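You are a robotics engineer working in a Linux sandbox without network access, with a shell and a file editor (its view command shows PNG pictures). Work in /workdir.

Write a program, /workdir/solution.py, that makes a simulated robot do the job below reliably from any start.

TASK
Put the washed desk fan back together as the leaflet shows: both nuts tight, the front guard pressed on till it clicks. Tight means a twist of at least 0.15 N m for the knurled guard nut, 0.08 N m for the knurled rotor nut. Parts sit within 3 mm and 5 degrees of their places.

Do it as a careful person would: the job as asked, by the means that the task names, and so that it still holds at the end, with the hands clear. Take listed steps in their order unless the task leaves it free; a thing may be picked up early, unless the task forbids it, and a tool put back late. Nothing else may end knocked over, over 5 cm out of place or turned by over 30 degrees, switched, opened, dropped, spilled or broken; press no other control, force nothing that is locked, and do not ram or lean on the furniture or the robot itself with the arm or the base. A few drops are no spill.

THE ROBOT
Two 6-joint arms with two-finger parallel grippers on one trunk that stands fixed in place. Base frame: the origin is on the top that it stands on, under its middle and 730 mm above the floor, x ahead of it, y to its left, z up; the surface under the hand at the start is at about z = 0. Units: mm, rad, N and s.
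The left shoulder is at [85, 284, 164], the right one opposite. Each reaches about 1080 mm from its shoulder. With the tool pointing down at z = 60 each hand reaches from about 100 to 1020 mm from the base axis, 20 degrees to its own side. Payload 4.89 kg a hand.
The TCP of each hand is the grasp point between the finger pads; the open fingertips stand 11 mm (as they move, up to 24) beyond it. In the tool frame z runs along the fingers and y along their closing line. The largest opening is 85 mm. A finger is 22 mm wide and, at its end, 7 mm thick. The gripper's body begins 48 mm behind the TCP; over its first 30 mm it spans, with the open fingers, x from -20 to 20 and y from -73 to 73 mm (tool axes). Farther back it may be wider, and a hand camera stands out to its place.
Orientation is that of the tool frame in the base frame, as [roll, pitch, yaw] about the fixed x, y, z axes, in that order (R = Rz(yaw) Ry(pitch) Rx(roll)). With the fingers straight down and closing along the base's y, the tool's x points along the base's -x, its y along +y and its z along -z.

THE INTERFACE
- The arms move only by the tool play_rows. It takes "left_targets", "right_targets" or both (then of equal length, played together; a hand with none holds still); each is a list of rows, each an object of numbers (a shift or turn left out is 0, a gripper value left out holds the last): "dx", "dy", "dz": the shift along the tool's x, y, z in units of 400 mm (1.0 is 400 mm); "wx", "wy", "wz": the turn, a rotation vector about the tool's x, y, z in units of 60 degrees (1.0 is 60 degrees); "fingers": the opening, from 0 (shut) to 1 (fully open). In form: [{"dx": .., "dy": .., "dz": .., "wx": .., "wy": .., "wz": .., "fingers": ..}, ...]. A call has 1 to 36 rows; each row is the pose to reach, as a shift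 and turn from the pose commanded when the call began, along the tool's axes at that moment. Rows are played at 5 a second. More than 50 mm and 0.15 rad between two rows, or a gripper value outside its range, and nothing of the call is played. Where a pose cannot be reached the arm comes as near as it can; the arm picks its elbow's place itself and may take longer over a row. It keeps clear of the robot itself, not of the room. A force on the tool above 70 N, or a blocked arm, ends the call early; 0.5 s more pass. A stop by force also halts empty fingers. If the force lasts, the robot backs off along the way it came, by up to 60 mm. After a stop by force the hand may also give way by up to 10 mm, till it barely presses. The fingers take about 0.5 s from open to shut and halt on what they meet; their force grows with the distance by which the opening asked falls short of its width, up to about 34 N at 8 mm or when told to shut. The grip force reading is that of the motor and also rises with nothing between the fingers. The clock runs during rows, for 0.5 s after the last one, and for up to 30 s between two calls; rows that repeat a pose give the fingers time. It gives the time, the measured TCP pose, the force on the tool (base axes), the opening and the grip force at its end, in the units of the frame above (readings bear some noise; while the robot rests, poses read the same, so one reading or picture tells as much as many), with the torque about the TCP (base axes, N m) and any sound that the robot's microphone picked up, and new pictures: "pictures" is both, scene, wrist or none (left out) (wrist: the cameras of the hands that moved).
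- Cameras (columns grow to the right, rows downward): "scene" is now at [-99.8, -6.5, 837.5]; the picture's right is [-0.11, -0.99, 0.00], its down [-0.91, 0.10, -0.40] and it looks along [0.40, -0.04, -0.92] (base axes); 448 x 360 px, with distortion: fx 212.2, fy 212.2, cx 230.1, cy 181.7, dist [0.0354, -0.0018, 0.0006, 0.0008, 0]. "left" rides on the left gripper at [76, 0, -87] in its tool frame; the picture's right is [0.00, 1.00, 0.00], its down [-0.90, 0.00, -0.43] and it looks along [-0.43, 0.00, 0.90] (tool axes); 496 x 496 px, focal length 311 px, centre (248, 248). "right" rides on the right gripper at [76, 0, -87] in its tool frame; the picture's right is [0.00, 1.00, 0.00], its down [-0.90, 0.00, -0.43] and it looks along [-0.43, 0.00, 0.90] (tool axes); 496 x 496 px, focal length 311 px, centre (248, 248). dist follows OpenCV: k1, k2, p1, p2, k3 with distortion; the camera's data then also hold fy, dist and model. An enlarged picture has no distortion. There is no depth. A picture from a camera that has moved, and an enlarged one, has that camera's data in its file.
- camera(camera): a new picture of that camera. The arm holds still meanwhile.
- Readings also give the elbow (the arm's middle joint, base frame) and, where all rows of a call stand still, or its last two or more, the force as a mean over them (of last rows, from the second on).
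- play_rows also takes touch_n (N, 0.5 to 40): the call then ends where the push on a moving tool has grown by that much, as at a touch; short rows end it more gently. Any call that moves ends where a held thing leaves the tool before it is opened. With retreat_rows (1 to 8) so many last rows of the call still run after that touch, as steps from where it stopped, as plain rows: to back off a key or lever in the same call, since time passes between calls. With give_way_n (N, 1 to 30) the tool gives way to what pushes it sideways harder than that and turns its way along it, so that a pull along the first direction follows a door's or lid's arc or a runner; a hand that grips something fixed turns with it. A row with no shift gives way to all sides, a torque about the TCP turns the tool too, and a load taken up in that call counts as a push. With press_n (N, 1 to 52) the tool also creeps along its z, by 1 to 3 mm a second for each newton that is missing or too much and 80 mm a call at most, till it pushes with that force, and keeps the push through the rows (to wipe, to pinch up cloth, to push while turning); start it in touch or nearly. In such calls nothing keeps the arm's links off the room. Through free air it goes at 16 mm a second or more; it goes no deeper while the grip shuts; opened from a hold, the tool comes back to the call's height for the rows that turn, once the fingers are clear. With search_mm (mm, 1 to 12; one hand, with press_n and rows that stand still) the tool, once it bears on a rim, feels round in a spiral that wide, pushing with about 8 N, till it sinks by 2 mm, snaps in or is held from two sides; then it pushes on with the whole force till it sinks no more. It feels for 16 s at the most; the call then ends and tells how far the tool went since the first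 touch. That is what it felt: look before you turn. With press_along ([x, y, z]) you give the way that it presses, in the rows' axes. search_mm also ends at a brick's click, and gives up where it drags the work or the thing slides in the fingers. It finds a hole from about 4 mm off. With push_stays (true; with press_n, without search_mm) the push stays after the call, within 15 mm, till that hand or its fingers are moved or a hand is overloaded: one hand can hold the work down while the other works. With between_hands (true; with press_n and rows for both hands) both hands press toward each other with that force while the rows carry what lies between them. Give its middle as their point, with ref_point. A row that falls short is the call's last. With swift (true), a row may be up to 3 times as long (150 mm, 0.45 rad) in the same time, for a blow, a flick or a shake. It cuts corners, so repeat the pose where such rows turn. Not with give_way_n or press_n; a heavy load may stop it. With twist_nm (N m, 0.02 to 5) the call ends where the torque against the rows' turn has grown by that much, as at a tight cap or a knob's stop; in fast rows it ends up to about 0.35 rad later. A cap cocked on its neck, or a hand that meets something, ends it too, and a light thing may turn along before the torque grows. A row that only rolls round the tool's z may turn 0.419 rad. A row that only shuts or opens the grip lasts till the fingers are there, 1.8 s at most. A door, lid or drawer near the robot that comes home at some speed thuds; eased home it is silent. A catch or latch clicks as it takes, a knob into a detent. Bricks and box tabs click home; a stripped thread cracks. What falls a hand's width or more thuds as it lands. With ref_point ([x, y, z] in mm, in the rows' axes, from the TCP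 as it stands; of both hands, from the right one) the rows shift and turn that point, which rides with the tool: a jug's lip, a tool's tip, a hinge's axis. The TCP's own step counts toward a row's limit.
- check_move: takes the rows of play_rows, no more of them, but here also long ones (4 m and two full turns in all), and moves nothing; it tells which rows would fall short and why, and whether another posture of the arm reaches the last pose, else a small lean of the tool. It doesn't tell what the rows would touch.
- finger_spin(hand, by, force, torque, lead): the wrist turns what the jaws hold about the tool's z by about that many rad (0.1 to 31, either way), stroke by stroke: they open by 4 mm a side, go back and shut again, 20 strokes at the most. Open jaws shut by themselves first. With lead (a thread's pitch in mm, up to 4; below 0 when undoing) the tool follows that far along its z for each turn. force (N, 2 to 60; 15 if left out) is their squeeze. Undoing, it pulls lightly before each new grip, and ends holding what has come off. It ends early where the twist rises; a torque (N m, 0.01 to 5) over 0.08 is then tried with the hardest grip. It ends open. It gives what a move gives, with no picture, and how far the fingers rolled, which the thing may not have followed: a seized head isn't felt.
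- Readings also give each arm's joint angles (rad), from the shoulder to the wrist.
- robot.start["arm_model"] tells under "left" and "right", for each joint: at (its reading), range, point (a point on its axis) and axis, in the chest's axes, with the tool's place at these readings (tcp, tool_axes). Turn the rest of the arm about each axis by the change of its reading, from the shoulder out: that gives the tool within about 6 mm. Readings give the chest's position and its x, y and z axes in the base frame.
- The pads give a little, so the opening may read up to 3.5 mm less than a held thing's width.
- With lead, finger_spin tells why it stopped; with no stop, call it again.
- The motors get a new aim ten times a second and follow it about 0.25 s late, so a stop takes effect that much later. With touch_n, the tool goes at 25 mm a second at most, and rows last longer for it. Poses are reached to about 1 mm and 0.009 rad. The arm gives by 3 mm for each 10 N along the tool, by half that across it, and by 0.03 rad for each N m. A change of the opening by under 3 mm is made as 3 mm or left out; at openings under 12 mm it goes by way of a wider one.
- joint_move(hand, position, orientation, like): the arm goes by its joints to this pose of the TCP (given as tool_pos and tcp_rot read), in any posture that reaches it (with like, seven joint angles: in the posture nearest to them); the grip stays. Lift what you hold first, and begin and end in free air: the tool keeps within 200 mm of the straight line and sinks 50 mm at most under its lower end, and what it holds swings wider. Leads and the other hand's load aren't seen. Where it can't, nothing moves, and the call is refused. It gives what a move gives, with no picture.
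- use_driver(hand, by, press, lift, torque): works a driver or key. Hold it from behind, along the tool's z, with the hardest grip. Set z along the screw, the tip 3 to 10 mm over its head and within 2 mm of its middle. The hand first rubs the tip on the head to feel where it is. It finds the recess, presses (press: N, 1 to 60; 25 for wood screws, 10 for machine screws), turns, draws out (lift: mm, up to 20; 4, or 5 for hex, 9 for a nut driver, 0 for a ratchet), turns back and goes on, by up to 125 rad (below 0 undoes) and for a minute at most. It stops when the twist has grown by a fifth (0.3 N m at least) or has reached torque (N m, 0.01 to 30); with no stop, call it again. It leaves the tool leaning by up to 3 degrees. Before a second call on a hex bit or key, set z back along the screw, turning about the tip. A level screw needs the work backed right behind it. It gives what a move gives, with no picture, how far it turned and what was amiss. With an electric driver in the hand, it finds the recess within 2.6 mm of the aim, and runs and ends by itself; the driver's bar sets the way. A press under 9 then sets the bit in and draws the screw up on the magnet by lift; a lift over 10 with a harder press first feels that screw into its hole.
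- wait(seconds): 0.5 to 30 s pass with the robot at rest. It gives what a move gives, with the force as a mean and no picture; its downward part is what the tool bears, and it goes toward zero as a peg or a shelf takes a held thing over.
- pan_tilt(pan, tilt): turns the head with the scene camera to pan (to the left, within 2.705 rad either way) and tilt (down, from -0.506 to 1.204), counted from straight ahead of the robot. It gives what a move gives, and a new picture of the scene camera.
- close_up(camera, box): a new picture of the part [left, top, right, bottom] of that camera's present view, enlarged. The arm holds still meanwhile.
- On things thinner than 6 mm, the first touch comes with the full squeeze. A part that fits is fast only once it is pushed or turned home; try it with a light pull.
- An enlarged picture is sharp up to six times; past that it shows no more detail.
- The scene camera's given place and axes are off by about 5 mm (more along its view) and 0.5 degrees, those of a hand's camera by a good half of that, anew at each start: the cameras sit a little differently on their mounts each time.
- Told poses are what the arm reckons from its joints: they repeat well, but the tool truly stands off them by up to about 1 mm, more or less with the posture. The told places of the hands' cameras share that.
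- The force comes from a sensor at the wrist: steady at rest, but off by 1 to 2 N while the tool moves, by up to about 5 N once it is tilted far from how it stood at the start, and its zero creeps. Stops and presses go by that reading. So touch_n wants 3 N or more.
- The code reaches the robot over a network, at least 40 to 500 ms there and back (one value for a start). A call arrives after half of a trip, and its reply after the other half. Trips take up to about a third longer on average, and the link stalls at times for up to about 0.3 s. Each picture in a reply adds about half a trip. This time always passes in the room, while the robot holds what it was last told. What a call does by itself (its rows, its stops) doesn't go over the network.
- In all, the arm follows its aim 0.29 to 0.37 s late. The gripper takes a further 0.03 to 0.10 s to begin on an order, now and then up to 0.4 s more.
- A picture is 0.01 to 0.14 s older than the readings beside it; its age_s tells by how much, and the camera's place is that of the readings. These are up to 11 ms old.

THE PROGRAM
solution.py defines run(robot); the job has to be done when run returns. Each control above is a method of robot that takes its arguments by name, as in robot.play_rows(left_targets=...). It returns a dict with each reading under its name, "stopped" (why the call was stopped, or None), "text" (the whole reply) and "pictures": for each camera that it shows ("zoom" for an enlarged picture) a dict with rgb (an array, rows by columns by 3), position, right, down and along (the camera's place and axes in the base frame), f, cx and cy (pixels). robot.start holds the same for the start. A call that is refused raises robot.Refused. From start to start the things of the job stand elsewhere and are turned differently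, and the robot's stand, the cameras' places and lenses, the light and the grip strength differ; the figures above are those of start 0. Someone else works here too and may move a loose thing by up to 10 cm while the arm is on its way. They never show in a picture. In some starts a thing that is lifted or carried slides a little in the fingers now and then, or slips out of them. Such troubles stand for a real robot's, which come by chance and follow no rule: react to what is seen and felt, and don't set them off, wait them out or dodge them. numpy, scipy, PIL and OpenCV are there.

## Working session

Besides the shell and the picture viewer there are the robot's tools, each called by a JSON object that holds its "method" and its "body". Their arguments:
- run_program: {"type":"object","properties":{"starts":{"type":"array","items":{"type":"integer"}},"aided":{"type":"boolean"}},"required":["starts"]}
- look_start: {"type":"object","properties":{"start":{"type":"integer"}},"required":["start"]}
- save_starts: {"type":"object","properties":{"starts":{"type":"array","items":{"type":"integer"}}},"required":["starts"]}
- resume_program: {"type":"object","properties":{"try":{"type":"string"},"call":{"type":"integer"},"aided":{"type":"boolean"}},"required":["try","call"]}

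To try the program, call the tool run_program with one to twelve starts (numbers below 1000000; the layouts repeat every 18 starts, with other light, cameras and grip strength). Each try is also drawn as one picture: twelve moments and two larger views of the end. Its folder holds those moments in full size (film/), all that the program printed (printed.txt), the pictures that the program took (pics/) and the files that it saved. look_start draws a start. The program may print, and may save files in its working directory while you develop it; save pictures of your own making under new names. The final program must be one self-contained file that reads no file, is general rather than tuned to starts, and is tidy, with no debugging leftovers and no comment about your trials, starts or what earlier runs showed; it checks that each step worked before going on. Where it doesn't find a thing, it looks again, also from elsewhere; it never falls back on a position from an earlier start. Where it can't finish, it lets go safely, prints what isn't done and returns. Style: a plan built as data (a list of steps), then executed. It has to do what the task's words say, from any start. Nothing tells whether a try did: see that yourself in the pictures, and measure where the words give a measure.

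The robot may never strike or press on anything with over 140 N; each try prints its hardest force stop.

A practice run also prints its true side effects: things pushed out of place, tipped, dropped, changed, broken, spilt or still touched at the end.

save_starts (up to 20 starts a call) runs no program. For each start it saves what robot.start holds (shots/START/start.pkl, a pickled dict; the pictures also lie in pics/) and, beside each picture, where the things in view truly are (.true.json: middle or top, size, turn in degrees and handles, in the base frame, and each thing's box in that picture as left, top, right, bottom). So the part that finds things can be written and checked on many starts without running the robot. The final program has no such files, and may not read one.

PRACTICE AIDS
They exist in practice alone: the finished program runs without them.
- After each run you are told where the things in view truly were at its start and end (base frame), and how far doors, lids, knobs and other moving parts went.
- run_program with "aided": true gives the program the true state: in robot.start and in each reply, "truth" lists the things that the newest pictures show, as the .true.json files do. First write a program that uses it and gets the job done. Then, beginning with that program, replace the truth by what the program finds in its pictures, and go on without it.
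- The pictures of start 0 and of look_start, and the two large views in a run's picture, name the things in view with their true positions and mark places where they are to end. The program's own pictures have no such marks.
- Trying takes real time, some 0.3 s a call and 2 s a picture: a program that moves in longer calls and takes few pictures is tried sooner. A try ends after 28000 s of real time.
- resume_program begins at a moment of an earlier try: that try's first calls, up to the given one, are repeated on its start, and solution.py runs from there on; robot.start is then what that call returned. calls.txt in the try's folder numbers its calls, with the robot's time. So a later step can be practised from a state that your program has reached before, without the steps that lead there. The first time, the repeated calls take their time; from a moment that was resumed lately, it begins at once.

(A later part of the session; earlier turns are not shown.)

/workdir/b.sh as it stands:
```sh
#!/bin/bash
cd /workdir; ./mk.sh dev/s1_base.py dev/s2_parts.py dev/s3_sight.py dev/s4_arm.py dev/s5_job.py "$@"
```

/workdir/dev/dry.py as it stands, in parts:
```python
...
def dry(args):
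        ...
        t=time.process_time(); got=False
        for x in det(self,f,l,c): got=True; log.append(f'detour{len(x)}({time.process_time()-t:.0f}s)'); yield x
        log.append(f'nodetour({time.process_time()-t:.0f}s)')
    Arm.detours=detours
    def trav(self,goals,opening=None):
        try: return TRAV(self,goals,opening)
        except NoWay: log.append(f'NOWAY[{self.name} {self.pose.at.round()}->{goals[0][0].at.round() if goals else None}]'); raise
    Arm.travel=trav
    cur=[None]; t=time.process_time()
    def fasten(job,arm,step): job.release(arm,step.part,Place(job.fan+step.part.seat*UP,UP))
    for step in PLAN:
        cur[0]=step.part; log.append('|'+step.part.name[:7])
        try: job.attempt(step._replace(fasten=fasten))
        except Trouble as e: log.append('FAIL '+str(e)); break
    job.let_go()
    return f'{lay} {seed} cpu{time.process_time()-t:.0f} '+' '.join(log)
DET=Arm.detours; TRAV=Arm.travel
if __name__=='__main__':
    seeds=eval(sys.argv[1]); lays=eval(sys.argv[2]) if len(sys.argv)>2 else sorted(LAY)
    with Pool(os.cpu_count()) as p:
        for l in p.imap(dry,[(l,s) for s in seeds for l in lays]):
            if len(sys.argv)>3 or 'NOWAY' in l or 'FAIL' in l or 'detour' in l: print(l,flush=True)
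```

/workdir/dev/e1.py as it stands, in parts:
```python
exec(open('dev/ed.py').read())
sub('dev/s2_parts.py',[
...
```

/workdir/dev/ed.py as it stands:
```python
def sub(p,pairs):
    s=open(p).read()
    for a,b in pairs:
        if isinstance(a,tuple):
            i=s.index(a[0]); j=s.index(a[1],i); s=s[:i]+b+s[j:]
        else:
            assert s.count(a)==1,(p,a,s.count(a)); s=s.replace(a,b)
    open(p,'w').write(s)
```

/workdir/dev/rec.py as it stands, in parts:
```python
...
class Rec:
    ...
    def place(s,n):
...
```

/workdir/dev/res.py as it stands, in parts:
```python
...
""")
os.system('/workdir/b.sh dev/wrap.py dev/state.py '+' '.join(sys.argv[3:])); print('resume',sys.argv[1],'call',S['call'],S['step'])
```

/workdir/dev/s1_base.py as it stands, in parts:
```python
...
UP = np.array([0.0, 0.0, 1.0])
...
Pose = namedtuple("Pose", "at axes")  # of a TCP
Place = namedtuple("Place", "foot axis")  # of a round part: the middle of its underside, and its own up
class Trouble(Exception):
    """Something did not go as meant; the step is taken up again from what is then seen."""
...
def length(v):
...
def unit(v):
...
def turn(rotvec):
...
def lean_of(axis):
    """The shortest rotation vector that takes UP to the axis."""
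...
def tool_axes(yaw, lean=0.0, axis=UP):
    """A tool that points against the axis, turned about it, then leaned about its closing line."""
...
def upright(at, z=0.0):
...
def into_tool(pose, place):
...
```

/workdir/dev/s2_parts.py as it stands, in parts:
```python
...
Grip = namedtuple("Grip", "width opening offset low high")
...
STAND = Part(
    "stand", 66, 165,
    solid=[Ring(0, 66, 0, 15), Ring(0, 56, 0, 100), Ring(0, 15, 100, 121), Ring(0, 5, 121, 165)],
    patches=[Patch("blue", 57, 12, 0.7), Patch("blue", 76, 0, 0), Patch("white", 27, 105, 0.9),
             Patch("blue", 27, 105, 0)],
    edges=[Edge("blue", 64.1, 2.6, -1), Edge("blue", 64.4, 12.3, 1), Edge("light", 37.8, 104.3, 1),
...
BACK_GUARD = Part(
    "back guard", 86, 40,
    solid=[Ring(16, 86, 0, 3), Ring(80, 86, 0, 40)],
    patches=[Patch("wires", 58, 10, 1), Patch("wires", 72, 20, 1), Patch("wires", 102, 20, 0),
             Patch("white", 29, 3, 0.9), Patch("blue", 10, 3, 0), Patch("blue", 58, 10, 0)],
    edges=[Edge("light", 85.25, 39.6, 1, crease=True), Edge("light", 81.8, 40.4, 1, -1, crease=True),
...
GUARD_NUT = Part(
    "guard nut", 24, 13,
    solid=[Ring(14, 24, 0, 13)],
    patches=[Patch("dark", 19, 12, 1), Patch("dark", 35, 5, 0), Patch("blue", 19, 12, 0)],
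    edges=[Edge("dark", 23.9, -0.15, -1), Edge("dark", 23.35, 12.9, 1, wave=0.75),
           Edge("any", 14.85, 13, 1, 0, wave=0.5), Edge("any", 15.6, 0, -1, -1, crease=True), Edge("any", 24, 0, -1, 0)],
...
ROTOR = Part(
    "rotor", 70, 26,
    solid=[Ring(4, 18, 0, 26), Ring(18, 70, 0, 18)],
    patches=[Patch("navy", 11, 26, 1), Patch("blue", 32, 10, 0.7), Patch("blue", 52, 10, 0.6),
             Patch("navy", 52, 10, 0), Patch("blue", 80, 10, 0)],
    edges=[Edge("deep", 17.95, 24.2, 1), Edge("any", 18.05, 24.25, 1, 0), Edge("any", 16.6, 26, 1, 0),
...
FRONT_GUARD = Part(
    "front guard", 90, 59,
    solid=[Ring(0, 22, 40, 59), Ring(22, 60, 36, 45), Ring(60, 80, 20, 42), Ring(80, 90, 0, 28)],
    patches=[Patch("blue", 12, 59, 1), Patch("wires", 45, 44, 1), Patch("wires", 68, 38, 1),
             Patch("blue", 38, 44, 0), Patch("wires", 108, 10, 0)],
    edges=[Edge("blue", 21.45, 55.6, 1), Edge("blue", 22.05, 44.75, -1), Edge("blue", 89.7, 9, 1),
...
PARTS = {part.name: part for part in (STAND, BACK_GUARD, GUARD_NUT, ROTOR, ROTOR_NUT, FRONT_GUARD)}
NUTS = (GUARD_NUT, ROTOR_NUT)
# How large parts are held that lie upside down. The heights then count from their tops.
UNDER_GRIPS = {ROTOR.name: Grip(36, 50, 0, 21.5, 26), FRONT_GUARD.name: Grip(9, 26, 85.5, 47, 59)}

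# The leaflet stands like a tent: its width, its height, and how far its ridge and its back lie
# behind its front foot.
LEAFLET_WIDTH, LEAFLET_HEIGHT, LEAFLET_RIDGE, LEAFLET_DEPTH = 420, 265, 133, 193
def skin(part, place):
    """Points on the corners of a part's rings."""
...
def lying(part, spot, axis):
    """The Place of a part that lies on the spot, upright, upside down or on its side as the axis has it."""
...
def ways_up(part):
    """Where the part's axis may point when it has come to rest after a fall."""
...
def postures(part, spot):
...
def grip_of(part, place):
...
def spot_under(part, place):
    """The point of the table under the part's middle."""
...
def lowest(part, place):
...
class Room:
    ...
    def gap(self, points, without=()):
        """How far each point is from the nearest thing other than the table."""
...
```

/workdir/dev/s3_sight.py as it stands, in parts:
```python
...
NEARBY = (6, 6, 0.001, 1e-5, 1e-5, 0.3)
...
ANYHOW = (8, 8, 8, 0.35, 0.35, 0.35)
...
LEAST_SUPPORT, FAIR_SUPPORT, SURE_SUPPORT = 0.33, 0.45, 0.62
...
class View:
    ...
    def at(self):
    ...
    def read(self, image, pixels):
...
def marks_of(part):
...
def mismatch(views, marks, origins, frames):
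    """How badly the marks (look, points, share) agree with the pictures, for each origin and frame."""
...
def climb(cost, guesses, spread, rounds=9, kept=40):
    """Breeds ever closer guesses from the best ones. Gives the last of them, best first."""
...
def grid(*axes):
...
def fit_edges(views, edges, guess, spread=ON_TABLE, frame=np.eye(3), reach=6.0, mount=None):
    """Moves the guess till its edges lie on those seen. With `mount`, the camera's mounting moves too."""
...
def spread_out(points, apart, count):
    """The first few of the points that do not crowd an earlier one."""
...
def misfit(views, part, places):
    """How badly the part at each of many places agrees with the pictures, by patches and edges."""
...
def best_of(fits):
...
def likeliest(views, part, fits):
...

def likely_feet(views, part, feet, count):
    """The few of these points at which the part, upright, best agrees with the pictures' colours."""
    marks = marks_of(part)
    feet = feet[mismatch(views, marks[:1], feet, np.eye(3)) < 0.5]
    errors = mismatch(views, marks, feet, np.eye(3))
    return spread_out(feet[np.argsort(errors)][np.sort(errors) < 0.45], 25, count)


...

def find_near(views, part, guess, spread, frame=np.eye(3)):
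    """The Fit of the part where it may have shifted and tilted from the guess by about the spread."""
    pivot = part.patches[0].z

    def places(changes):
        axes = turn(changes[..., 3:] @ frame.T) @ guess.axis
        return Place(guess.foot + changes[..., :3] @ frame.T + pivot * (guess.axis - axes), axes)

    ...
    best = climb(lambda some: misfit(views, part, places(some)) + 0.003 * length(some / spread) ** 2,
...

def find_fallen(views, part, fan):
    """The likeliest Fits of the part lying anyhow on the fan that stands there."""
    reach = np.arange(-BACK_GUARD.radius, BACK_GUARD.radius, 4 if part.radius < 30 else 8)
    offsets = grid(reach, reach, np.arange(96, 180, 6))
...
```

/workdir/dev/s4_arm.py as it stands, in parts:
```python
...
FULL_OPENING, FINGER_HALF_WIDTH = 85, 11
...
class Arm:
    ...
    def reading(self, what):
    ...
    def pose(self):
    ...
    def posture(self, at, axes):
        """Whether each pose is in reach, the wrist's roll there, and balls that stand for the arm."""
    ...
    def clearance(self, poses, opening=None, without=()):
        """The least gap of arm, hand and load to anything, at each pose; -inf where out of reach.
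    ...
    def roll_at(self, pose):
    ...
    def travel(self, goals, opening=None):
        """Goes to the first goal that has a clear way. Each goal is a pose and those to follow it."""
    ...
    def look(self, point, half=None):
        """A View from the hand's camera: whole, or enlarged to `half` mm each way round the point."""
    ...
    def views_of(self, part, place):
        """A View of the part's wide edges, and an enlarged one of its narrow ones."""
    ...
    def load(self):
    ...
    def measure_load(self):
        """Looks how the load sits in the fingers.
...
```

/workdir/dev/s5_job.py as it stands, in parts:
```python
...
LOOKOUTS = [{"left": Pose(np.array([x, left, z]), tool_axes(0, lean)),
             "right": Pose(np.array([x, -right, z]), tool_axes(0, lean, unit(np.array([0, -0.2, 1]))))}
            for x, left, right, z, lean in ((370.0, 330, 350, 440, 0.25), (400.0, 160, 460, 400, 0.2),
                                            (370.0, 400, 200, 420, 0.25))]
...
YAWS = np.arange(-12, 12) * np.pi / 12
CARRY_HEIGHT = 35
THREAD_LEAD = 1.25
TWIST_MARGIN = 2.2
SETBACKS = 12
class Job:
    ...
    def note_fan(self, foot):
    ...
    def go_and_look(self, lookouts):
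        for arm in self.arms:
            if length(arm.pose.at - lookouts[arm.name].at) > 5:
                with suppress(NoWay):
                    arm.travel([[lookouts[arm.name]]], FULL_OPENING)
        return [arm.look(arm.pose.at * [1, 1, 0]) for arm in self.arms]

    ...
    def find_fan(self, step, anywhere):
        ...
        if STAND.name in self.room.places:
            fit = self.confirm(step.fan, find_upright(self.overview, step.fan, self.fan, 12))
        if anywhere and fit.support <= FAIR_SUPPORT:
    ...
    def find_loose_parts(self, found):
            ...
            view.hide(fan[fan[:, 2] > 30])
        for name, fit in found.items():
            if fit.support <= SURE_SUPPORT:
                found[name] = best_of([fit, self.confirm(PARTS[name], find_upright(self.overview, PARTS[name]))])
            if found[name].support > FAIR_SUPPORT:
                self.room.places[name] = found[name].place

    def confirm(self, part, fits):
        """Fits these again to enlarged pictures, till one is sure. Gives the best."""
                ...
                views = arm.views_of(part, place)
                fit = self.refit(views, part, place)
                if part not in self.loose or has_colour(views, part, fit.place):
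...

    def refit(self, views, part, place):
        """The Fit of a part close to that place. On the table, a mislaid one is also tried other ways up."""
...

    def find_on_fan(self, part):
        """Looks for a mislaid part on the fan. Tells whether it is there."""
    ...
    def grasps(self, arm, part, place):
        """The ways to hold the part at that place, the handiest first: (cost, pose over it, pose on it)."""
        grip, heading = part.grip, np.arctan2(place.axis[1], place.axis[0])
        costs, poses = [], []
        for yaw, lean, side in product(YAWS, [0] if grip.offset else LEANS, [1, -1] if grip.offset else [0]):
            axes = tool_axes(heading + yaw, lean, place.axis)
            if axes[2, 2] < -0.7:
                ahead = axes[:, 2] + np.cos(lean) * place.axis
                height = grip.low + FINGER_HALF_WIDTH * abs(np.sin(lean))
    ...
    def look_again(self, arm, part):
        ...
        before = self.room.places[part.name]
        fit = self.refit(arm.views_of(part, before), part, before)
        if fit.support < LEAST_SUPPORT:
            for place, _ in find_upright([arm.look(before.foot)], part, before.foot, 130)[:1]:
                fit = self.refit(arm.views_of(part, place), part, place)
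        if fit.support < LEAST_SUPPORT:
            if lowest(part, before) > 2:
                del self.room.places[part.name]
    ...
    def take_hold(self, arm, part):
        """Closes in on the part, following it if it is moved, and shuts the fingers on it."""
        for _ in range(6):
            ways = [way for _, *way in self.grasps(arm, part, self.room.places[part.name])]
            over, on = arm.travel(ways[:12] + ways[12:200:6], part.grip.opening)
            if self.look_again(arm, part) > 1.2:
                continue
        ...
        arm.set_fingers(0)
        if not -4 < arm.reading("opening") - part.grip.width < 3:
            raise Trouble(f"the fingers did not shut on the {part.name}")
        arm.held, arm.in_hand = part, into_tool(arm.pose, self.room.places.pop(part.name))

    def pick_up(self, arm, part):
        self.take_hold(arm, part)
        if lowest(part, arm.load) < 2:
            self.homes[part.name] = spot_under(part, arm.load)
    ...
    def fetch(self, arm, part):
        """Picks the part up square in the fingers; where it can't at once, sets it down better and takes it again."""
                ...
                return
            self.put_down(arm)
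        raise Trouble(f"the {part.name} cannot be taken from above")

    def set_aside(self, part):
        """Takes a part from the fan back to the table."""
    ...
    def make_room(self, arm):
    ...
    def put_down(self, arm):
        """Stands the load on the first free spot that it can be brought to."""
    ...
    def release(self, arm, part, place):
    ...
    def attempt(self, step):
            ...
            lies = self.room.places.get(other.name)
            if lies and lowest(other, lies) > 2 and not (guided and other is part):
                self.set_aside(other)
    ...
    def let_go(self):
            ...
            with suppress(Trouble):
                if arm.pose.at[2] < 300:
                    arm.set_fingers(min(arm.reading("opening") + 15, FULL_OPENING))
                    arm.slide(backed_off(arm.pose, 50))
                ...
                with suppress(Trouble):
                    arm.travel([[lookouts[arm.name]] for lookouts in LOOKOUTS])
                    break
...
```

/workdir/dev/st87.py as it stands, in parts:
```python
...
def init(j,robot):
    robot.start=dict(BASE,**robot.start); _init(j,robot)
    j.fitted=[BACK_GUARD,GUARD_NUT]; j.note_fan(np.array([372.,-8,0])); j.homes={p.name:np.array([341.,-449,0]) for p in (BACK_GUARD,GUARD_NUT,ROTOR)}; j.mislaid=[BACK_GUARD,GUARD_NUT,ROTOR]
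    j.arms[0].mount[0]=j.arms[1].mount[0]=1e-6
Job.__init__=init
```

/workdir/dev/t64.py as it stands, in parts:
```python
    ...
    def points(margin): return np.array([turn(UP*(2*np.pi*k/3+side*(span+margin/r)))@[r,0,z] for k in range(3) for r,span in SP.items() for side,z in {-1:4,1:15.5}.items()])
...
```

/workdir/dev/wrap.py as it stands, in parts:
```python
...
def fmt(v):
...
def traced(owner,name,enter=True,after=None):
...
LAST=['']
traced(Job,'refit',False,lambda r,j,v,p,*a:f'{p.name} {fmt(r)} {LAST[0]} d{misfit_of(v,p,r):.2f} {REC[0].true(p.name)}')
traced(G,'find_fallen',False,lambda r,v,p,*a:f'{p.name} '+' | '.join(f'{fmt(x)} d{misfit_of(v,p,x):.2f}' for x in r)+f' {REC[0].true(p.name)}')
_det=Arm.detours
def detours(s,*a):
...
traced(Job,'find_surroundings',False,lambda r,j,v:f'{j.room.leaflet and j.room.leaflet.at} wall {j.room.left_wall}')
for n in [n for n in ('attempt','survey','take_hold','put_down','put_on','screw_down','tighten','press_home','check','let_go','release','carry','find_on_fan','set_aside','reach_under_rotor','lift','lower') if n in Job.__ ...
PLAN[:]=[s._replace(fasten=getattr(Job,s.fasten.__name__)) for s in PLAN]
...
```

```bash
cd /workdir && cat > dev/e2.py <<'E'
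exec(open('dev/ed.py').read())
sub('dev/s2_parts.py',[
("Grip(36, 50, 0, 21.5, 26)","Grip(36, 50, 0, 22, 26)"),
("""
# The leaflet stands""","""# The outline of one of the rotor's three blades: radii, and half the angle that it spans there.
# Its one side lies low and its other side high.
BLADE = [(26, 0.66), (35, 0.72), (46, 0.74), (58, 0.66), (64, 0.54), (68, 0.38)]
BLADE_SIDES = [(-1, 4), (1, 15.5)]

# The leaflet stands"""),
])
sub('dev/s3_sight.py',[
(("def likely_feet(","def find_near("),'''def blade_mismatch(view, place):
    """How badly the rotor's blades, turned as suits best, agree with the picture. This tells which way up it is."""
    marks = [("blue", np.array([turn((blade * 2 * np.pi / 3 + side * (span + margin / r)) * UP) @ [r + margin * (r > 50), 0, z]
                                for blade, (r, span), (side, z) in product(range(3), BLADE, BLADE_SIDES)]), margin < 0)
             for margin in (-1.2, 1.2)]
    frames = turn(lean_of(place.axis)) @ turn(np.outer(np.arange(0, 2 * np.pi / 3, 0.015), UP))
    return mismatch([view], marks, np.tile(place.foot, (len(frames), 1)), frames).min()


def likely_feet(views, part, feet, count, axis=UP):
    """The few of these points at which the part best agrees with the pictures' colours."""
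    marks, frame = marks_of(part), turn(lean_of(axis))
    feet = feet[mismatch(views, marks[:1], feet, frame) < 0.5]
    errors = mismatch(views, marks, feet, frame)
    return spread_out(feet[np.argsort(errors)][np.sort(errors) < 0.45], 25, count)


def find_on_table(views, part, around=None, within=0, axis=UP):
    """The likeliest Fits of the part on the table, anywhere or near a point; upright, or as the axis has it."""
    step, height = 4 if part in NUTS else 6, [lying(part, 0 * UP, axis).foot[2]]
    if around is None:
        feet = grid(np.arange(-60, 640, step), np.arange(-640, 700, step), height)
    else:
        feet = grid(*[np.arange(-within, within + 1, step) + value for value in around[:2]], height)
    fits = []
    for foot in likely_feet(views, part, feet, 3, axis):
        nearby = foot + grid(np.arange(-12, 13, 2), np.arange(-12, 13, 2), [0])
        foot = climb(lambda some: misfit(views, part, Place(some, axis + 0 * some)), nearby, 1 - UP, 3, 5)[0]
        fits.append(fit_edges(views, part.edges, Place(foot, axis), reach=2.5))
    return likeliest(views, part, fits)


'''),
("4 if part.radius < 30 else 8)","4 if part in NUTS else 8)"),
])
s=open('dev/s5_job.py').read().replace('find_upright','find_on_table'); open('dev/s5_job.py','w').write(s)
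sub('dev/s5_job.py',[
("""LEANS = ""","""# Where a part passes from hand to hand, and the way that the right hand then points.
HANDOVER, HANDOVER_WAY = np.array([270.0, -100, 340]), unit(np.array([-0.5, 0.87, 0]))
LEANS = """),
("""        for name, fit in found.items():
            if fit.support <= SURE_SUPPORT:
                found[name] = best_of([fit, self.confirm(PARTS[name], find_on_table(self.overview, PARTS[name]))])
            if found[name].support > FAIR_SUPPORT:
                self.room.places[name] = found[name].place
""","""        for part in self.loose:
            for axis in ways_up(part)[:2] if part in self.mislaid else [UP]:
                if found[part.name].support <= SURE_SUPPORT:
                    fit = self.confirm(part, find_on_table(self.overview, part, axis=axis))
                    found[part.name] = best_of([found[part.name], fit])
            if found[part.name].support > FAIR_SUPPORT:
                self.room.places[part.name] = found[part.name].place
"""),
("fit = self.refit(views, part, place)","fit = self.refit(arm, views, part, place)"),
(("    def refit(","    def find_on_fan"),'''    def refit(self, arm, views, part, place):
        """The Fit of a part close to that place. On the table, a mislaid one is also tried other ways up."""
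        fit = find_near(views, part, place, NEARBY, np.eye(3) if part in NUTS else turn(lean_of(place.axis)))
        if part not in self.mislaid or abs(lowest(part, place)) > 2:
            return fit
        others = [find_near(views, part, guess, NEARBY) for guess in postures(part, spot_under(part, place))]
        if part is ROTOR:
            whole = arm.look(spot_under(part, place), 1.25 * part.radius)
            return min(others, key=lambda other: blade_mismatch(whole, other.place))
        return best_of(others) if best_of(others).support > fit.support + 0.08 else fit

'''),
("""        grip, heading = part.grip, np.arctan2(place.axis[1], place.axis[0])
        costs, poses = [], []
        for yaw, lean, side in product(YAWS, [0] if grip.offset else LEANS, [1, -1] if grip.offset else [0]):
            axes = tool_axes(heading + yaw, lean, place.axis)
            if axes[2, 2] < -0.7:
""","""        grip, heading = grip_of(part, place), np.arctan2(place.axis[1], place.axis[0])
        leans = [np.pi] if grip is UNDER_GRIPS.get(part.name) else [0] if grip.offset else LEANS
        costs, poses = [], []
        for yaw, lean, side in product(YAWS, leans, [1, -1] if grip.offset else [0]):
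            axes = tool_axes(heading + yaw, lean, place.axis)
            if axes[2, 2] < -0.7 or lean == 0:
"""),
("fit = self.refit(arm.views_of(part, before), part, before)","fit = self.refit(arm, arm.views_of(part, before), part, before)"),
("fit = self.refit(arm.views_of(part, place), part, place)","fit = self.refit(arm, arm.views_of(part, place), part, place)"),
("""            ways = [way for _, *way in self.grasps(arm, part, self.room.places[part.name])]
            over, on = arm.travel(ways[:12] + ways[12:200:6], part.grip.opening)
""","""            place = self.room.places[part.name]
            grip, ways = grip_of(part, place), [way for _, *way in self.grasps(arm, part, place)]
            over, on = arm.travel(ways[:12] + ways[12:200:6], grip.opening)
"""),
("""- part.grip.width < 3:""","""- grip.width < 3:"""),
("""        arm.held, arm.in_hand = part, into_tool(arm.pose, self.room.places.pop(part.name))
""","""        arm.held, arm.in_hand = part._replace(grip=grip), into_tool(arm.pose, self.room.places.pop(part.name))
"""),
("""                return
            self.put_down(arm)
        raise Trouble(f"the {part.name} cannot be taken from above")
""","""                return
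            if arm.held.grip is part.grip:
                self.put_down(arm)
            else:
                self.turn_over(arm, part)
        raise Trouble(f"the {part.name} cannot be taken from above")

    def turn_over(self, arm, part):
        \"\"\"Passes a part that is held from below to the other hand, which stands it on the table the right way up.\"\"\"
        base = arm.in_hand.foot
        frames = [tool_axes(yaw, axis=-arm.side * HANDOVER_WAY) for yaw in YAWS]
        poses = [Pose(HANDOVER - axes @ base, axes) for axes in frames]
        arm.travel([[pose] for pose in sorted(poses, key=lambda pose: arm.roll_at(pose) ** 2 - pose.at[2] / 20)])
        arm.measure_load()
        self.room.places[part.name] = arm.load
        try:
            self.take_hold(arm.other, part)
        finally:
            self.room.places.pop(part.name, None)
        self.release(arm, arm.held, arm.load)
        self.make_room(arm.other)
        del self.room.places[part.name]
        arm.other.measure_load()
        self.put_down(arm.other)
        self.make_room(arm)
"""),
("""        for arm in self.arms:
            if arm.held and""","""        for arm in sorted(self.arms, key=lambda arm: bool(arm.held)):
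            if arm.held and"""),
("""                if arm.pose.at[2] < 300:
""","""                if arm.pose.at[2] < 390:
"""),
("arm.travel([[lookouts[arm.name]] for lookouts in LOOKOUTS])","arm.travel([[lookouts[arm.name]] for lookouts in LOOKOUTS])"),
("""        for arm in self.arms:
            if length(arm.pose.at - lookouts[arm.name].at) > 5:
                with suppress(NoWay):
                    arm.travel([[lookouts[arm.name]]], FULL_OPENING)
""","""        for arm in self.arms:
            if length(arm.pose.at - lookouts[arm.name].at) > 5 or arm.reading("opening") < FULL_OPENING - 5:
                with suppress(NoWay):
                    arm.travel([[lookouts[arm.name]]], FULL_OPENING)
"""),
])
sub('dev/wrap.py',[("lambda r,j,v,p,*a:f'{p.name} {fmt(r)} {LAST[0]}","lambda r,j,arm,v,p,*a:f'{p.name} {fmt(r)} {LAST[0]}"),
("'lift','lower')","'lift','lower','turn_over')"),
("_det=Arm.detours","traced(G,'blade_mismatch',False,lambda r,v,p:f'{fmt(p)} {r:.2f}')\n_det=Arm.detours")])
E
python3 dev/e2.py && ./b.sh && cat > dev/dry2.py <<'E'
exec(open('/workdir/dev/dry.py').read().split("if __name__")[0].replace("    cur=[None]; t=time.process_time()\n","""    cur=[None]; t=time.process_time()
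    for part,ga in product((ROTOR,FRONT_GUARD),(0,1)):
        job.fitted=[BACK_GUARD,GUARD_NUT]; job.note_fan(job.fan); job.go_and_look(LOOKOUTS[0]); job.overview=[]; keep=dict(job.room.places); arm=job.arms[ga]
        for _ in range(100):
            f=job.fan+np.r_[rnd.uniform(-160,200),rnd.uniform(-350,100) if ga else rnd.uniform(-100,250),0]; pl=lying(part,f,-UP)
            if job.room.gap(skin(part,pl),[part.name]).min()>3 and job.room.places.update({part.name:pl}) is None and job.grasps(arm,part,pl): break
        log.append(f'|{part.name[:5]} {arm.name[0]}')
        class C:
            class grip: width=part.grip.width
        cur[0]=part; sf=Arm.set_fingers
        def setf(a,o): R[a.name+'_opening']=o or grip_of(part,job.room.places[part.name]).width
        Arm.set_fingers=setf
        try: job.fetch(arm,part); job.put_down(arm)
        except Trouble as e: log.append('FAIL '+str(e))
        for a in job.arms: a.held=None; R[a.name+'_tool_pos']=LOOKOUTS[0][a.name].at; R[a.name+'_tcp_rot']=Rotation.from_matrix(LOOKOUTS[0][a.name].axes).as_euler('xyz')
        job.room.places=keep
    return f'{lay} {seed} cpu{time.process_time()-t:.0f} '+' '.join(log)
"""))
if __name__=='__main__':
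    with Pool(os.cpu_count()) as p:
        for l in p.imap(dry,[(l,0) for l in eval(sys.argv[1])]): print(l,flush=True)
E
nproc; OMP_NUM_THREADS=1 OPENBLAS_NUM_THREADS=1 timeout 550 python3 dev/dry2.py 'range(6)' 2>&1 | cut -c1-600
```

```text
2
0 0 cpu18 |rotor l |rotor r detour7(1s) |front l detour9(2s) |front r
1 0 cpu41 |rotor l |rotor r detour8(0s) |front l nodetour(4s) nodetour(2s) nodetour(3s) nodetour(3s) nodetour(4s) nodetour(3s) nodetour(3s) nodetour(3s) NOWAY[left [ 95. 175. 106.]->[ 227. -111.  414.]] FAIL the left arm has no clear way |front r
2 0 cpu10 |rotor l |rotor r |front l |front r
3 0 cpu19 |rotor l detour8(0s) detour11(0s) detour15(0s) |rotor r detour8(0s) detour9(0s) detour9(0s) |front l detour8(1s) |front r detour7(0s)
4 0 cpu39 |rotor l nodetour(1s) detour10(1s) detour13(0s) detour10(0s) |rotor r nodetour(1s) nodetour(1s) |front l detour6(0s) nodetour(2s) detour9(0s) |front r detour8(1s) nodetour(1s) nodetour(1s) nodetour(1s) nodetour(1s) nodetour(1s) nodetour(1s) nodetour(1s) nodetour(1s) nodetour(1s) nodetour(1s) NOWAY[left [370. 330. 440.]->[219. -11. 340.]] FAIL the left arm has no clear way
5 0 cpu10 |rotor l detour13(0s) |rotor r |front l |front r
```

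```bash
cd /workdir && cat > dev/t61.py <<'E'
exec(open('/workdir/dev/off.py').read())
ROOM.left_wall=526; ROOM.leaflet=Pose(np.array([350.,200,0]),np.eye(3))
ROOM.places={'stand':upright([260,20]),'back guard':upright([260,20],105)}
for a in ARMS.values(): a.balls=lambda:np.array([[0,0,2000.,1]])
keys=list(product(range(240,421,30),range(-300,51,35),(300,340,380),range(80,131,5)))
K=np.array(keys,float); way=np.column_stack([np.cos(np.radians(K[:,3])),np.sin(np.radians(K[:,3])),0*K[:,0]])
m=np.full(len(K),999.); sing=0*m
for name,a in ARMS.items():
  for d,up in ((20,0),(125,0),(20,85),(60,85)):
    ax=-a.side*way; at=K[:,:3]+ax*d+up*UP; best=[]
    for y in (0,1.57,3.14,4.71):
        axes=turn(lean_of(ax))@tool_axes(y); ok=a.posture(at,axes)[0]&(m>0); c=np.full(len(at),-99.); idx=np.flatnonzero(ok)
        if len(idx): c[idx]=a.clearance([Pose(at[k],axes[k]) for k in idx],50)
        best.append(c)
    m=np.minimum(m,np.sort(best,axis=0)[-2])
for z in (300,340,380):
    ks=[k for k in np.argsort(-m) if keys[k][2]==z and m[k]>5]; print(z,len(ks),[(keys[k],int(m[k])) for k in ks[:14]])
E
time python3 dev/t61.py
```

```text
300 12 [((270, -125, 300, 120), 22), ((240, -125, 300, 120), 19), ((240, -125, 300, 125), 19), ((240, -160, 300, 115), 17), ((270, -125, 300, 115), 17), ((270, -125, 300, 110), 12), ((240, -160, 300, 110), 12), ((270, -160, 300, 120), 11), ((240, -160, 300, 120), 11), ((240, -125, 300, 115), 9), ((270, -125, 300, 105), 8), ((240, -230, 300, 115), 5)]
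340 119 [((270, -160, 340, 115), 39), ((240, -195, 340, 110), 38), ((240, -160, 340, 115), 38), ((240, -230, 340, 110), 37), ((300, -125, 340, 105), 37), ((240, -160, 340, 105), 36), ((270, -160, 340, 110), 35), ((270, -195, 340, 115), 35), ((240, -160, 340, 100), 35), ((270, -230, 340, 115), 35), ((240, -160, 340, 110), 35), ((270, -195, 340, 105), 34), ((240, -195, 340, 105), 34), ((300, -195, 340, 110), 34)]
380 125 [((270, -230, 380, 110), 73), ((300, -300, 380, 105), 70), ((270, -265, 380, 105), 67), ((270, -265, 380, 110), 67), ((270, -230, 380, 105), 67), ((300, -265, 380, 110), 64), ((300, -300, 380, 110), 64), ((300, -230, 380, 110), 63), ((300, -300, 380, 100), 62), ((300, -195, 380, 100), 60), ((300, -265, 380, 105), 60), ((270, -265, 380, 100), 59), ((330, -195, 380, 105), 59), ((270, -230, 380, 115), 59)]
real	0m1.854s
user	0m1.982s
sys	0m0.070s
```

```bash
cd /workdir && cat > dev/e3.py <<'E'
exec(open('dev/ed.py').read())
sub('dev/s5_job.py',[
("np.array([270.0, -100, 340]), unit(np.array([-0.5, 0.87, 0]))","np.array([265.0, -175, 350]), unit(np.array([-0.36, 0.93, 0]))"),
("""            self.take_hold(arm.other, part)
        finally:
            self.room.places.pop(part.name, None)
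        self.release(arm, arm.held, arm.load)
        self.make_room(arm.other)
        del self.room.places[part.name]
""","""            self.take_hold(arm.other, part)
            self.release(arm, arm.held, arm.load)
            self.make_room(arm.other)
        finally:
            self.room.places.pop(part.name, None)
"""),
])
E
python3 dev/e3.py; OMP_NUM_THREADS=1 OPENBLAS_NUM_THREADS=1 timeout 570 python3 dev/dry2.py 'range(18)' 2>&1 | sed 's/\(nodetour([0-9]*s) \)\+/ND /g; s/detour\([0-9]*\)([0-9]*s)/d\1/g' | cut -c1-400
```

```text
0 0 cpu15 |rotor l |rotor r d7 |front l d9 |front r
1 0 cpu29 |rotor l |rotor r d8 |front l ND d8 |front r
2 0 cpu9 |rotor l |rotor r |front l |front r
3 0 cpu16 |rotor l d15 |rotor r d7 d8 |front l d8 |front r
4 0 cpu21 |rotor l d11 d13 d10 |rotor r d8 d8 |front l d8 d10 |front r d7 d8
5 0 cpu9 |rotor l d13 |rotor r |front l |front r
6 0 cpu21 |rotor l d11 d13 |rotor r d5 d8 |front l d6 d9 |front r ND d7
7 0 cpu15 |rotor l |rotor r d8 |front l |front r d9
8 0 cpu13 d8 |rotor l |rotor r |front l |front r
9 0 cpu9 |rotor l |rotor r |front l |front r
10 0 cpu14 |rotor l d6 |rotor r |front l d9 |front r
11 0 cpu13 |rotor l d13 |rotor r |front l d6 |front r d6
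12 0 cpu9 |rotor l |rotor r d7 |front l |front r
13 0 cpu11 |rotor l |rotor r |front l |front r
14 0 cpu10 d8 |rotor l |rotor r |front l |front r
15 0 cpu9 |rotor l |rotor r |front l |front r
16 0 cpu38 |rotor l ND NOWAY[left [235. 154.  80.]->[ 258. -157.  350.]] FAIL the left arm has no clear way |rotor r d9 d12 |front l |front r d6
17 0 cpu11 |rotor l d9 |rotor r |front l |front r
```

```bash
cd /workdir && python3 - <<'E'
import pickle
M=pickle.load(open('runs/037_start87/states.pkl','rb'))[2]['mounts']; print(M)
s=open('dev/st87.py').read().replace("j.arms[0].mount[0]=j.arms[1].mount[0]=1e-6",f"j.arms[0].mount[:],j.arms[1].mount[:]={[m.tolist() for m in M]}").replace('372.,-8,0','374.,-1,0')
open('dev/st87.py','w').write(s)
E
./b.sh dev/wrap.py dev/st87.py
```

```text
[array([-1.49149572e+00,  4.70331620e-01,  1.78956978e+00, -3.97106615e-03,
       -1.69455497e-03,  1.79584120e-03]), array([-5.31192438e-01, -4.56288389e+00,  4.30195310e+00, -3.02850788e-04,
       -3.53534806e-03,  5.33336415e-03])]
```

{"method": "resume_program", "body": {"try": "036_start87", "call": 269, "aided": true}}

```text
start 87: the program ran to its end; ended at 997 s after 254 calls; force stops 0; side effects: none; picture: runs/040_start87/film.png
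truly, at the start (base frame, mm): desk fan stand middle [380.0, -6.0, 83.0], turned -89.0 degrees; white back guard middle [335.0, 210.0, 20.0], turned -92.0 degrees; fan rotor middle [341.0, -449.0, 13.0], turned 180.0 degrees; knurled guard nut middle [198.0, 329.0, 7.0], turned -61.0 degrees; knurled rotor nut middle [399.0, 378.0, 10.0], turned -102.0 degrees; blue front guard middle [363.0, -219.0, 30.0], turned -103.0 degrees; leaflet middle [613.0, 216.0, 133.0], turned -93.0 degrees; harmonica middle [590.0, -415.0, 11.0], turned -98.0 degrees; pack of cards middle [680.0, -380.0, 10.0], turned -78.0 degrees; succulent middle [675.0, -500.0, 53.0], turned -90.0 degrees; domino middle [630.0, -265.0, 4.0], turned 10.0 degrees; domino middle [705.0, -310.0, 4.0], turned 5.0 degrees; domino middle [690.0, -245.0, 4.0], turned -20.0 degrees; domino middle [650.0, -200.0, 4.0], turned -69.0 degrees; stand fan plug middle [749.0, -690.0, 190.0], turned -90.0 degrees; domino middle [705.0, -185.0, 4.0], turned -104.0 degrees
truly, at the end (base frame, mm): desk fan stand middle [374.0, 0.0, 83.0], turned -89.0 degrees; white back guard middle [375.0, 0.0, 125.0], turned -124.0 degrees; fan rotor middle [368.0, -3.0, 140.0], turned -155.0 degrees; knurled guard nut middle [374.0, 0.0, 114.0], turned -103.0 degrees; knurled rotor nut middle [374.0, 0.0, 163.0], turned -161.0 degrees; blue front guard middle [375.0, 0.0, 168.0], turned -73.0 degrees; leaflet middle [613.0, 216.0, 133.0], turned -93.0 degrees
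The fan is together.
sim time 996.6 calls 254
```

```bash
cd /workdir; awk '/STATE 1/{exit} {print}' runs/040_start87/trace.txt | grep -v 'find_near\|< refit \(stand\|rotor nut\|front\)' | sed 's/  */ /g' | cut -c1-150 | head -70
```

```text
[0 t490] > attempt rotor
[0 t490] STATE 0
[0 t490] > survey rotor
[3 t493] < travel right [ 370. -350. 440.] lean 18 yaw -0 
[7 t495] < find_surroundings [524.4 212.8 -0. ] wall 576.0 
[13 t495] < blade_mismatch [ 518.5 -122. 0. ] 0.0deg 0.29 
[13 t495] < blade_mismatch [ 517.9 -122.9 26. ] 180.0deg 0.04 
[13 t495] < refit rotor [ 517.9 -122.9 26. ] 180.0deg s0.80 d0.24 T[ 516.9 -122.9 13. ] tilt 180 yaw -152.0 
[16 t495] > measure_fan right rotor
[19 t508] < travel right [374.6 -0.7 205. ] lean 0 yaw 124 
[24 t515] < travel right [374.6 -0.7 205. ] lean 0 yaw -48 
[26 t515] > take_hold right rotor
[29 t521] < travel right [ 517.8 -122.8 70.9] lean 0 yaw -15 
[31 t521] < blade_mismatch [ 518.6 -123.3 0. ] 0.0deg 0.30 
[31 t521] < blade_mismatch [ 517.3 -123. 26. ] 180.0deg 0.00 
[31 t521] < refit rotor [ 517.3 -123. 26. ] 180.0deg s0.85 d0.52 T[ 516.9 -122.9 13. ] tilt 180 yaw -152.0 
[34 t525] < blade_mismatch [ 518.8 -123.1 0. ] 0.0deg 0.29 
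[34 t525] < blade_mismatch [ 517.2 -122.9 26. ] 180.0deg 0.01 
[34 t525] < refit rotor [ 517.2 -122.9 26. ] 180.0deg s0.85 d0.52 T[ 516.9 -122.9 13. ] tilt 180 yaw -152.0 
[35 t528] > lift right
[37 t529] < measure_load in hand [ 0.7 -0.4 20.3] [ 0.1 -0. ] open 34.7 
[37 t529] > turn_over right rotor
[40 t538] < travel right [ 272.6 -193.8 349.3] lean 90 yaw -69 
[41 t538] < measure_load in hand [ 1.8 -0.2 20.3] [ 0.1 -0. ] open 34.7 
[41 t538] > take_hold left rotor
[45 t547] < travel left [ 239.4 -108.2 351.1] lean 90 yaw -69 
[46 t547] < refit rotor [ 266. -173.9 348.9] 90.0deg s0.86 d0.58 T[ 263.3 -161.8 355. ] tilt 92 yaw -161.0 
[48 t549] < travel left [ 240.2 -107.8 348.9] lean 90 yaw -69 
[49 t549] < refit rotor [ 266.1 -173.9 348.9] 90.0deg s0.84 d0.56 T[ 263.3 -161.8 355. ] tilt 92 yaw -161.0 
[51 t551] < refit rotor [ 266. -173.9 348.9] 90.0deg s0.81 d0.54 T[ 263.3 -161.8 355. ] tilt 92 yaw -161.0 
[55 t556] > release right rotor [ 265.3 -174.4 350.9] 90.1deg
[60 t566] < travel right [ 370. -350. 440.] lean 18 yaw -0 
[61 t566] < measure_load in hand [ 0.7 0.5 40.6] [-0.1 0.1] open 35.5 
[61 t566] > put_down left
[61 t566] > carry left [ 160. -100. 0.] 35
[64 t575] < travel left [ 159.7 -100.8 75.6] lean 0 yaw -69 
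[65 t575] < measure_load in hand [ 1.1 0.4 40.6] [-0.1 0.1] open 35.5 
[67 t580] stop stopped in row 5 (left hand): the force on the tool changed by as much [ 160.1 -101. 41.7] [-0.7, -0.7, 0.3] yaw 110.7
[68 t581] > release left rotor [160.2 -99.8 0. ] 0.0deg
[73 t591] < travel left [370. 330. 440.] lean 14 yaw -0 
[73 t591] > take_hold right rotor
[75 t595] < travel right [160.2 -99.8 70.9] lean 0 yaw 15 
[77 t595] < blade_mismatch [ 160. -101.5 0. ] 0.0deg 0.03 
[77 t595] < blade_mismatch [ 159. -101.8 26. ] 180.0deg 0.31 
[77 t595] < refit rotor [ 160. -101.5 0. ] 0.0deg s0.81 d0.53 T[ 159.9 -101.4 0. ] tilt 0 yaw -137.0 
[79 t598] < travel right [ 160. -101.5 70.9] lean 0 yaw 24 
[81 t598] < blade_mismatch [ 159.8 -101.7 0. ] 0.0deg 0.02 
[81 t598] < blade_mismatch [ 158.9 -102.1 26. ] 180.0deg 0.32 
[81 t598] < refit rotor [ 159.8 -101.7 0. ] 0.0deg s0.83 d0.52 T[ 159.9 -101.4 0. ] tilt 0 yaw -137.0 
[84 t601] < blade_mismatch [ 159.9 -101.3 0. ] 0.0deg 0.06 
[84 t601] < blade_mismatch [ 158.8 -101.8 26. ] 180.0deg 0.35 
[84 t601] < refit rotor [ 159.9 -101.3 0. ] 0.0deg s0.89 d0.49 T[ 159.9 -101.4 0. ] tilt 0 yaw -137.0 
[85 t604] > lift right
[87 t605] < measure_load in hand [ 0.2 -0.1 40.9] [-0.2 0. ] open 35.1 
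[87 t605] > put_on right rotor
[87 t605] > carry right [374.4 -1.2 127. ] 187
[89 t610] < travel right [374.4 -1.2 227.9] lean 0 yaw 9 
[90 t610] < measure_load in hand [ 0.5 -0.1 44.2] [-0.3 -0.3] open 34.7 
[93 t613] < measure_load in hand [ 0.5 -0.1 44.2] [-0.3 -0.3] open 34.7 
[96 t617] > lower right rotor
[97 t623] stop stopped in row 23 (right hand): the force on the tool changed by as mu [374.9 -1.3 171.5] [-0.5, 0.9, -0.2] yaw -170.7
[98 t623] < measure_load in hand [ 0.4 -0.1 44.2] [-0.3 -0.3] open 34.7 
[98 t623] > release right rotor [374.5 -1.4 127.3] 0.5deg
[100 t626] > check right rotor
[103 t630] < travel right [374.4 -1.2 205. ] lean 0 yaw -48 
[107 t637] < travel right [374.4 -1.2 205. ] lean 0 yaw 124 
[108 t637] > attempt rotor nut
```

```bash
cd /workdir && python3 dev/res.py 035_start74 7
```

```text
resume 035_start74 call 513 front guard
```

{"method": "resume_program", "body": {"try": "035_start74", "call": 513, "aided": true}}

```text
start 74: the program ran to its end; ended at 1332 s after 174 calls; force stops 0; side effects: none; picture: runs/041_start74/film.png
truly, at the start (base frame, mm): desk fan stand middle [323.0, 64.0, 83.0], turned -90.0 degrees; white back guard middle [290.0, 245.0, 20.0], turned -87.0 degrees; fan rotor middle [382.0, -373.0, 13.0], turned -24.0 degrees; knurled rotor nut middle [370.0, 433.0, 10.0], turned -60.0 degrees; blue front guard middle [328.0, -142.0, 30.0], turned -114.0 degrees; leaflet middle [525.0, 265.0, 133.0], turned -89.0 degrees; domino middle [595.0, -80.0, 4.0], turned -122.0 degrees; domino middle [600.0, -150.0, 4.0], turned -69.0 degrees; domino middle [655.0, -135.0, 4.0], turned -104.0 degrees; domino middle [580.0, -215.0, 4.0], turned 10.0 degrees; domino middle [650.0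, -65.0, 4.0], turned -82.0 degrees; domino middle [640.0, -195.0, 4.0], turned -20.0 degrees; domino middle [655.0, -260.0, 4.0], turned 5.0 degrees; nail brush middle [595.0, 555.0, 17.0], turned -10.0 degrees; pack of cards middle [630.0, -330.0, 10.0], turned -78.0 degrees; harmonica middle [540.0, -365.0, 11.0], turned -98.0 degrees
truly, at the end (base frame, mm): desk fan stand middle [320.0, 69.0, 83.0], turned -90.0 degrees; white back guard middle [320.0, 69.0, 125.0], turned 169.0 degrees; fan rotor middle [324.0, 75.0, 140.0], turned 53.0 degrees; knurled guard nut middle [320.0, 69.0, 114.0], turned -80.0 degrees; knurled rotor nut middle [320.0, 69.0, 163.0], turned -120.0 degrees; blue front guard middle [320.0, 69.0, 168.0], turned 62.0 degrees; leaflet middle [525.0, 265.0, 133.0], turned -89.0 degrees
front guard: the front guard left the fingers
The fan is together.
sim time 1331.5 calls 174
```

```bash
cd /workdir && cat runs/041_start74/trace.txt | grep -v 'find_near\|< refit \(stand\|rotor nut\)' | sed 's/  */ /g' | cut -c1-150 | head -50
```

```text
[0 t1083] > attempt front guard
[0 t1083] STATE 0
[0 t1083] > survey front guard
[8 t1083] < refit front guard [ 371.1 -193.7 59. ] 180.0deg s0.65 d0.16 T[ 370. -194. 28.] tilt 180 yaw 124.0 
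[8 t1083] > measure_fan right front guard
[12 t1097] < travel right [319.8 68.9 205. ] lean 0 yaw 134 
[17 t1105] < travel right [319.8 68.9 205. ] lean 0 yaw -38 
[19 t1105] > take_hold right front guard
[22 t1113] < travel right [ 335.1 -271.3 105. ] lean 0 yaw -25 
[24 t1113] < refit front guard [ 370.2 -193.3 59. ] 180.0deg s0.60 d0.37 T[ 369. -194. 28.] tilt 180 yaw 124.0 
[27 t1117] < refit front guard [ 371.2 -193.1 59. ] 180.0deg s0.52 d0.41 T[ 369. -194. 27.] tilt 179 yaw 124.0 
[28 t1120] > lift right
[31 t1121] < measure_load in hand [-0.3 86.2 12.6] [-0. -0.1] open 9.2 
[31 t1121] > turn_over right front guard
[34 t1131] stop stopped in row 10 (right hand): the held thing left the tool; the comm [ 237.7 -199. 184.9] [1.5, 0.6, -0.7] yaw 20.9
[34 t1131] ! travel the front guard left the fingers
[34 t1131] ! turn_over the front guard left the fingers
[34 t1131] ! attempt the front guard left the fingers
[34 t1131] > let_go 
[36 t1132] < travel left [370. 330. 440.] lean 14 yaw -0 
[41 t1145] < travel right [ 370. -350. 440.] lean 18 yaw -0 
[41 t1145] > attempt front guard
[41 t1145] STATE 1
[41 t1145] > survey front guard
[44 t1148] < travel right [ 370. -350. 440.] lean 18 yaw -0 
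[52 t1148] < refit front guard [ 246.1 -167.7 59. ] 180.0deg s0.51 d0.23 T[ 245. -167. 30.] tilt 180 yaw 86.0 
[54 t1148] < refit front guard [ 588.9 -347.5 0. ] 0.0deg s0.17 d0.77 T[ 245. -167. 28.] tilt 179 yaw 86.0 
[56 t1148] < refit front guard [ 581.3 -310.9 -0. ] 0.0deg s0.13 d0.81 T[ 245. -167. 29.] tilt 179 yaw 86.0 
[58 t1148] < refit front guard [ 246.2 -166.6 59. ] 180.0deg s0.69 d0.19 T[ 245. -167. 28.] tilt 180 yaw 86.0 
[58 t1148] > measure_fan right front guard
[61 t1166] < travel right [320. 69.4 205. ] lean 0 yaw 134 
[66 t1174] < travel right [320. 69.4 205. ] lean 0 yaw -38 
[68 t1174] > take_hold right front guard
[71 t1182] < travel right [ 205. -241.5 105. ] lean 0 yaw -29 
[73 t1182] < refit front guard [ 247.5 -165.6 59. ] 180.0deg s0.55 d0.34 T[ 245. -167. 30.] tilt 180 yaw 86.0 
[75 t1185] < travel right [ 206.4 -240.6 105. ] lean 0 yaw -29 
[77 t1185] < refit front guard [ 247.7 -165.7 59. ] 180.0deg s0.53 d0.36 T[ 245. -167. 30.] tilt 180 yaw 86.0 
[80 t1189] < refit front guard [ 248. -165.4 59. ] 180.0deg s0.51 d0.38 T[ 245. -167. 30.] tilt 180 yaw 86.0 
[81 t1192] > lift right
[84 t1194] < measure_load in hand [ 1.2 86.1 12.3] [ 0.1 -0.4] open 8.4 
[84 t1194] > turn_over right front guard
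[87 t1205] < travel right [ 236. -199.4 428.2] lean 90 yaw -69 
[89 t1205] < measure_load in hand [ 2.7 85.9 13.9] [-0.1 -1.1] open 8.4 
[89 t1205] > take_hold left front guard
[92 t1214] < travel left [227.6 -77.9 352.4] lean 89 yaw -68 
[94 t1214] < refit front guard [ 264.8 -173.9 352.2] 89.2deg s0.71 d0.42 T[ 254. -146. 352.] tilt 89 yaw 23.0 
[96 t1216] < travel left [226.6 -78.3 353.6] lean 89 yaw -68 
[98 t1216] < refit front guard [ 265. -173.8 352. ] 89.2deg s0.70 d0.42 T[ 254. -146. 352.] tilt 89 yaw 23.0 
[101 t1220] < refit front guard [ 264.9 -173.9 352.3] 89.2deg s0.68 d0.44 T[ 254. -146. 352.] tilt 89 yaw 23.0 
[104 t1225] > release right front guard [ 265.8 -173.4 350.9] 89.2deg
```

```bash
cd /workdir && cat > dev/e4.py <<'E'
exec(open('dev/ed.py').read())
sub('dev/s5_job.py',[
(("    def refit(","    def find_on_fan"),'''    def refit(self, arm, views, part, place):
        """The Fit of a part close to that place. On the table, a mislaid one is also tried in other postures."""
        fit = find_near(views, part, place, NEARBY, np.eye(3) if part in NUTS else turn(lean_of(place.axis)))
        if part not in self.mislaid or part in self.fitted or lowest(part, place) > ON_THE_TABLE:
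            return fit
        spot = spot_under(part, place)
        others = [find_near(views, part, guess, NEARBY) for guess in postures(part, spot)]
        if length(spot - self.fan) < STAND.radius + part.radius and best_of(others).support < SURE_SUPPORT:
            others.append(find_near(views, part, place, ANYHOW))
        if part is ROTOR:
            whole = arm.look(spot, 1.25 * part.radius)
            return min(others, key=lambda other: blade_mismatch(whole, other.place))
        return best_of(others) if best_of(others).support > fit.support + 0.08 else fit

'''),
("CARRY_HEIGHT = 35\n","CARRY_HEIGHT = 35\nON_THE_TABLE = 25  # a part that reaches down to this height lies on the table or on the stand's base\n"),
("            if lowest(part, before) > 2:","            if lowest(part, before) > ON_THE_TABLE:"),
("        if lowest(part, arm.load) < 2:","        if lowest(part, arm.load) < ON_THE_TABLE:"),
("lies and lowest(other, lies) > 2 and","lies and lowest(other, lies) > ON_THE_TABLE and"),
(" or part in self.fitted or lowest"," or lowest"),
])
E
python3 dev/e4.py; for s in 035_start76 035_start77 034_start68 035_start72 035_start73; do echo $s; awk '/DROP/{d=$0} /STATE/&&d{print substr(d,1,50),$0; d=""}' runs/$s/trace.txt | sed 's/  */ /g'; done; python3 dev/res.py 035_start77 1
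```

```text
035_start76
[82 t82] DROP over back guard [ 0.6 -0.5 186 [91 t95] STATE 1
035_start77
[85 t104] DROP over back guard [ 0. -0.3 18 [94 t118] STATE 1
034_start68
[202 t258] DROP over guard nut [ 18.4 45.5 18 [209 t267] STATE 3
035_start72
[82 t101] DROP over back guard [ -7.2 48. 18 [90 t113] STATE 1
[371 t722] DROP over rotor [ -0.3 -0.3 187.3] [379 t735] STATE 6
035_start73
[87 t97] DROP over back guard [ 0.8 0.4 186 [95 t108] STATE 1
[304 t581] DROP over rotor [ 44.9 -66.8 186.5] [312 t593] STATE 4
resume 035_start77 call 94 back guard
```

{"method": "resume_program", "body": {"try": "035_start77", "call": 94, "aided": true}}

```text
start 77: the program ran to its end; ended at 1171 s after 415 calls; force stops 0; side effects: none; picture: runs/042_start77/film.png
truly, at the start (base frame, mm): desk fan stand middle [470.0, -84.0, 83.0], turned -178.0 degrees; white back guard middle [318.0, 296.0, 20.0], turned -79.0 degrees; fan rotor middle [396.0, -298.0, 13.0], turned -72.0 degrees; knurled guard nut middle [297.0, 460.0, 7.0], turned -88.0 degrees; knurled rotor nut middle [390.0, 429.0, 10.0], turned 9.0 degrees; blue front guard middle [234.0, -63.0, 30.0], turned -72.0 degrees; leaflet middle [543.0, 344.0, 133.0], turned -88.0 degrees; domino middle [595.0, -30.0, 4.0], turned -122.0 degrees; domino middle [650.0, -15.0, 4.0], turned -82.0 degrees; harmonica middle [540.0, -315.0, 11.0], turned -98.0 degrees; domino middle [580.0, -165.0, 4.0], turned 10.0 degrees; pack of cards middle [630.0, -280.0, 10.0], turned -78.0 degrees; domino middle [655.0, -210.0, 4.0], turned 5.0 degrees; succulent middle [625.0, -400.0, 53.0], turned -90.0 degrees; domino middle [640.0, -145.0, 4.0], turned -20.0 degrees; domino middle [600.0, -100.0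, 4.0], turned -69.0 degrees
truly, at the end (base frame, mm): desk fan stand middle [464.0, -80.0, 83.0], turned -178.0 degrees; white back guard middle [464.0, -81.0, 125.0], turned -84.0 degrees; fan rotor middle [469.0, -84.0, 140.0], turned -41.0 degrees; knurled guard nut middle [464.0, -80.0, 114.0], turned 168.0 degrees; knurled rotor nut middle [464.0, -80.0, 163.0], turned -51.0 degrees; blue front guard middle [464.0, -81.0, 168.0], turned -87.0 degrees; leaflet middle [543.0, 345.0, 133.0], turned -88.0 degrees
back guard: the left arm has no clear way
The fan is together.
sim time 1171.3 calls 415
```

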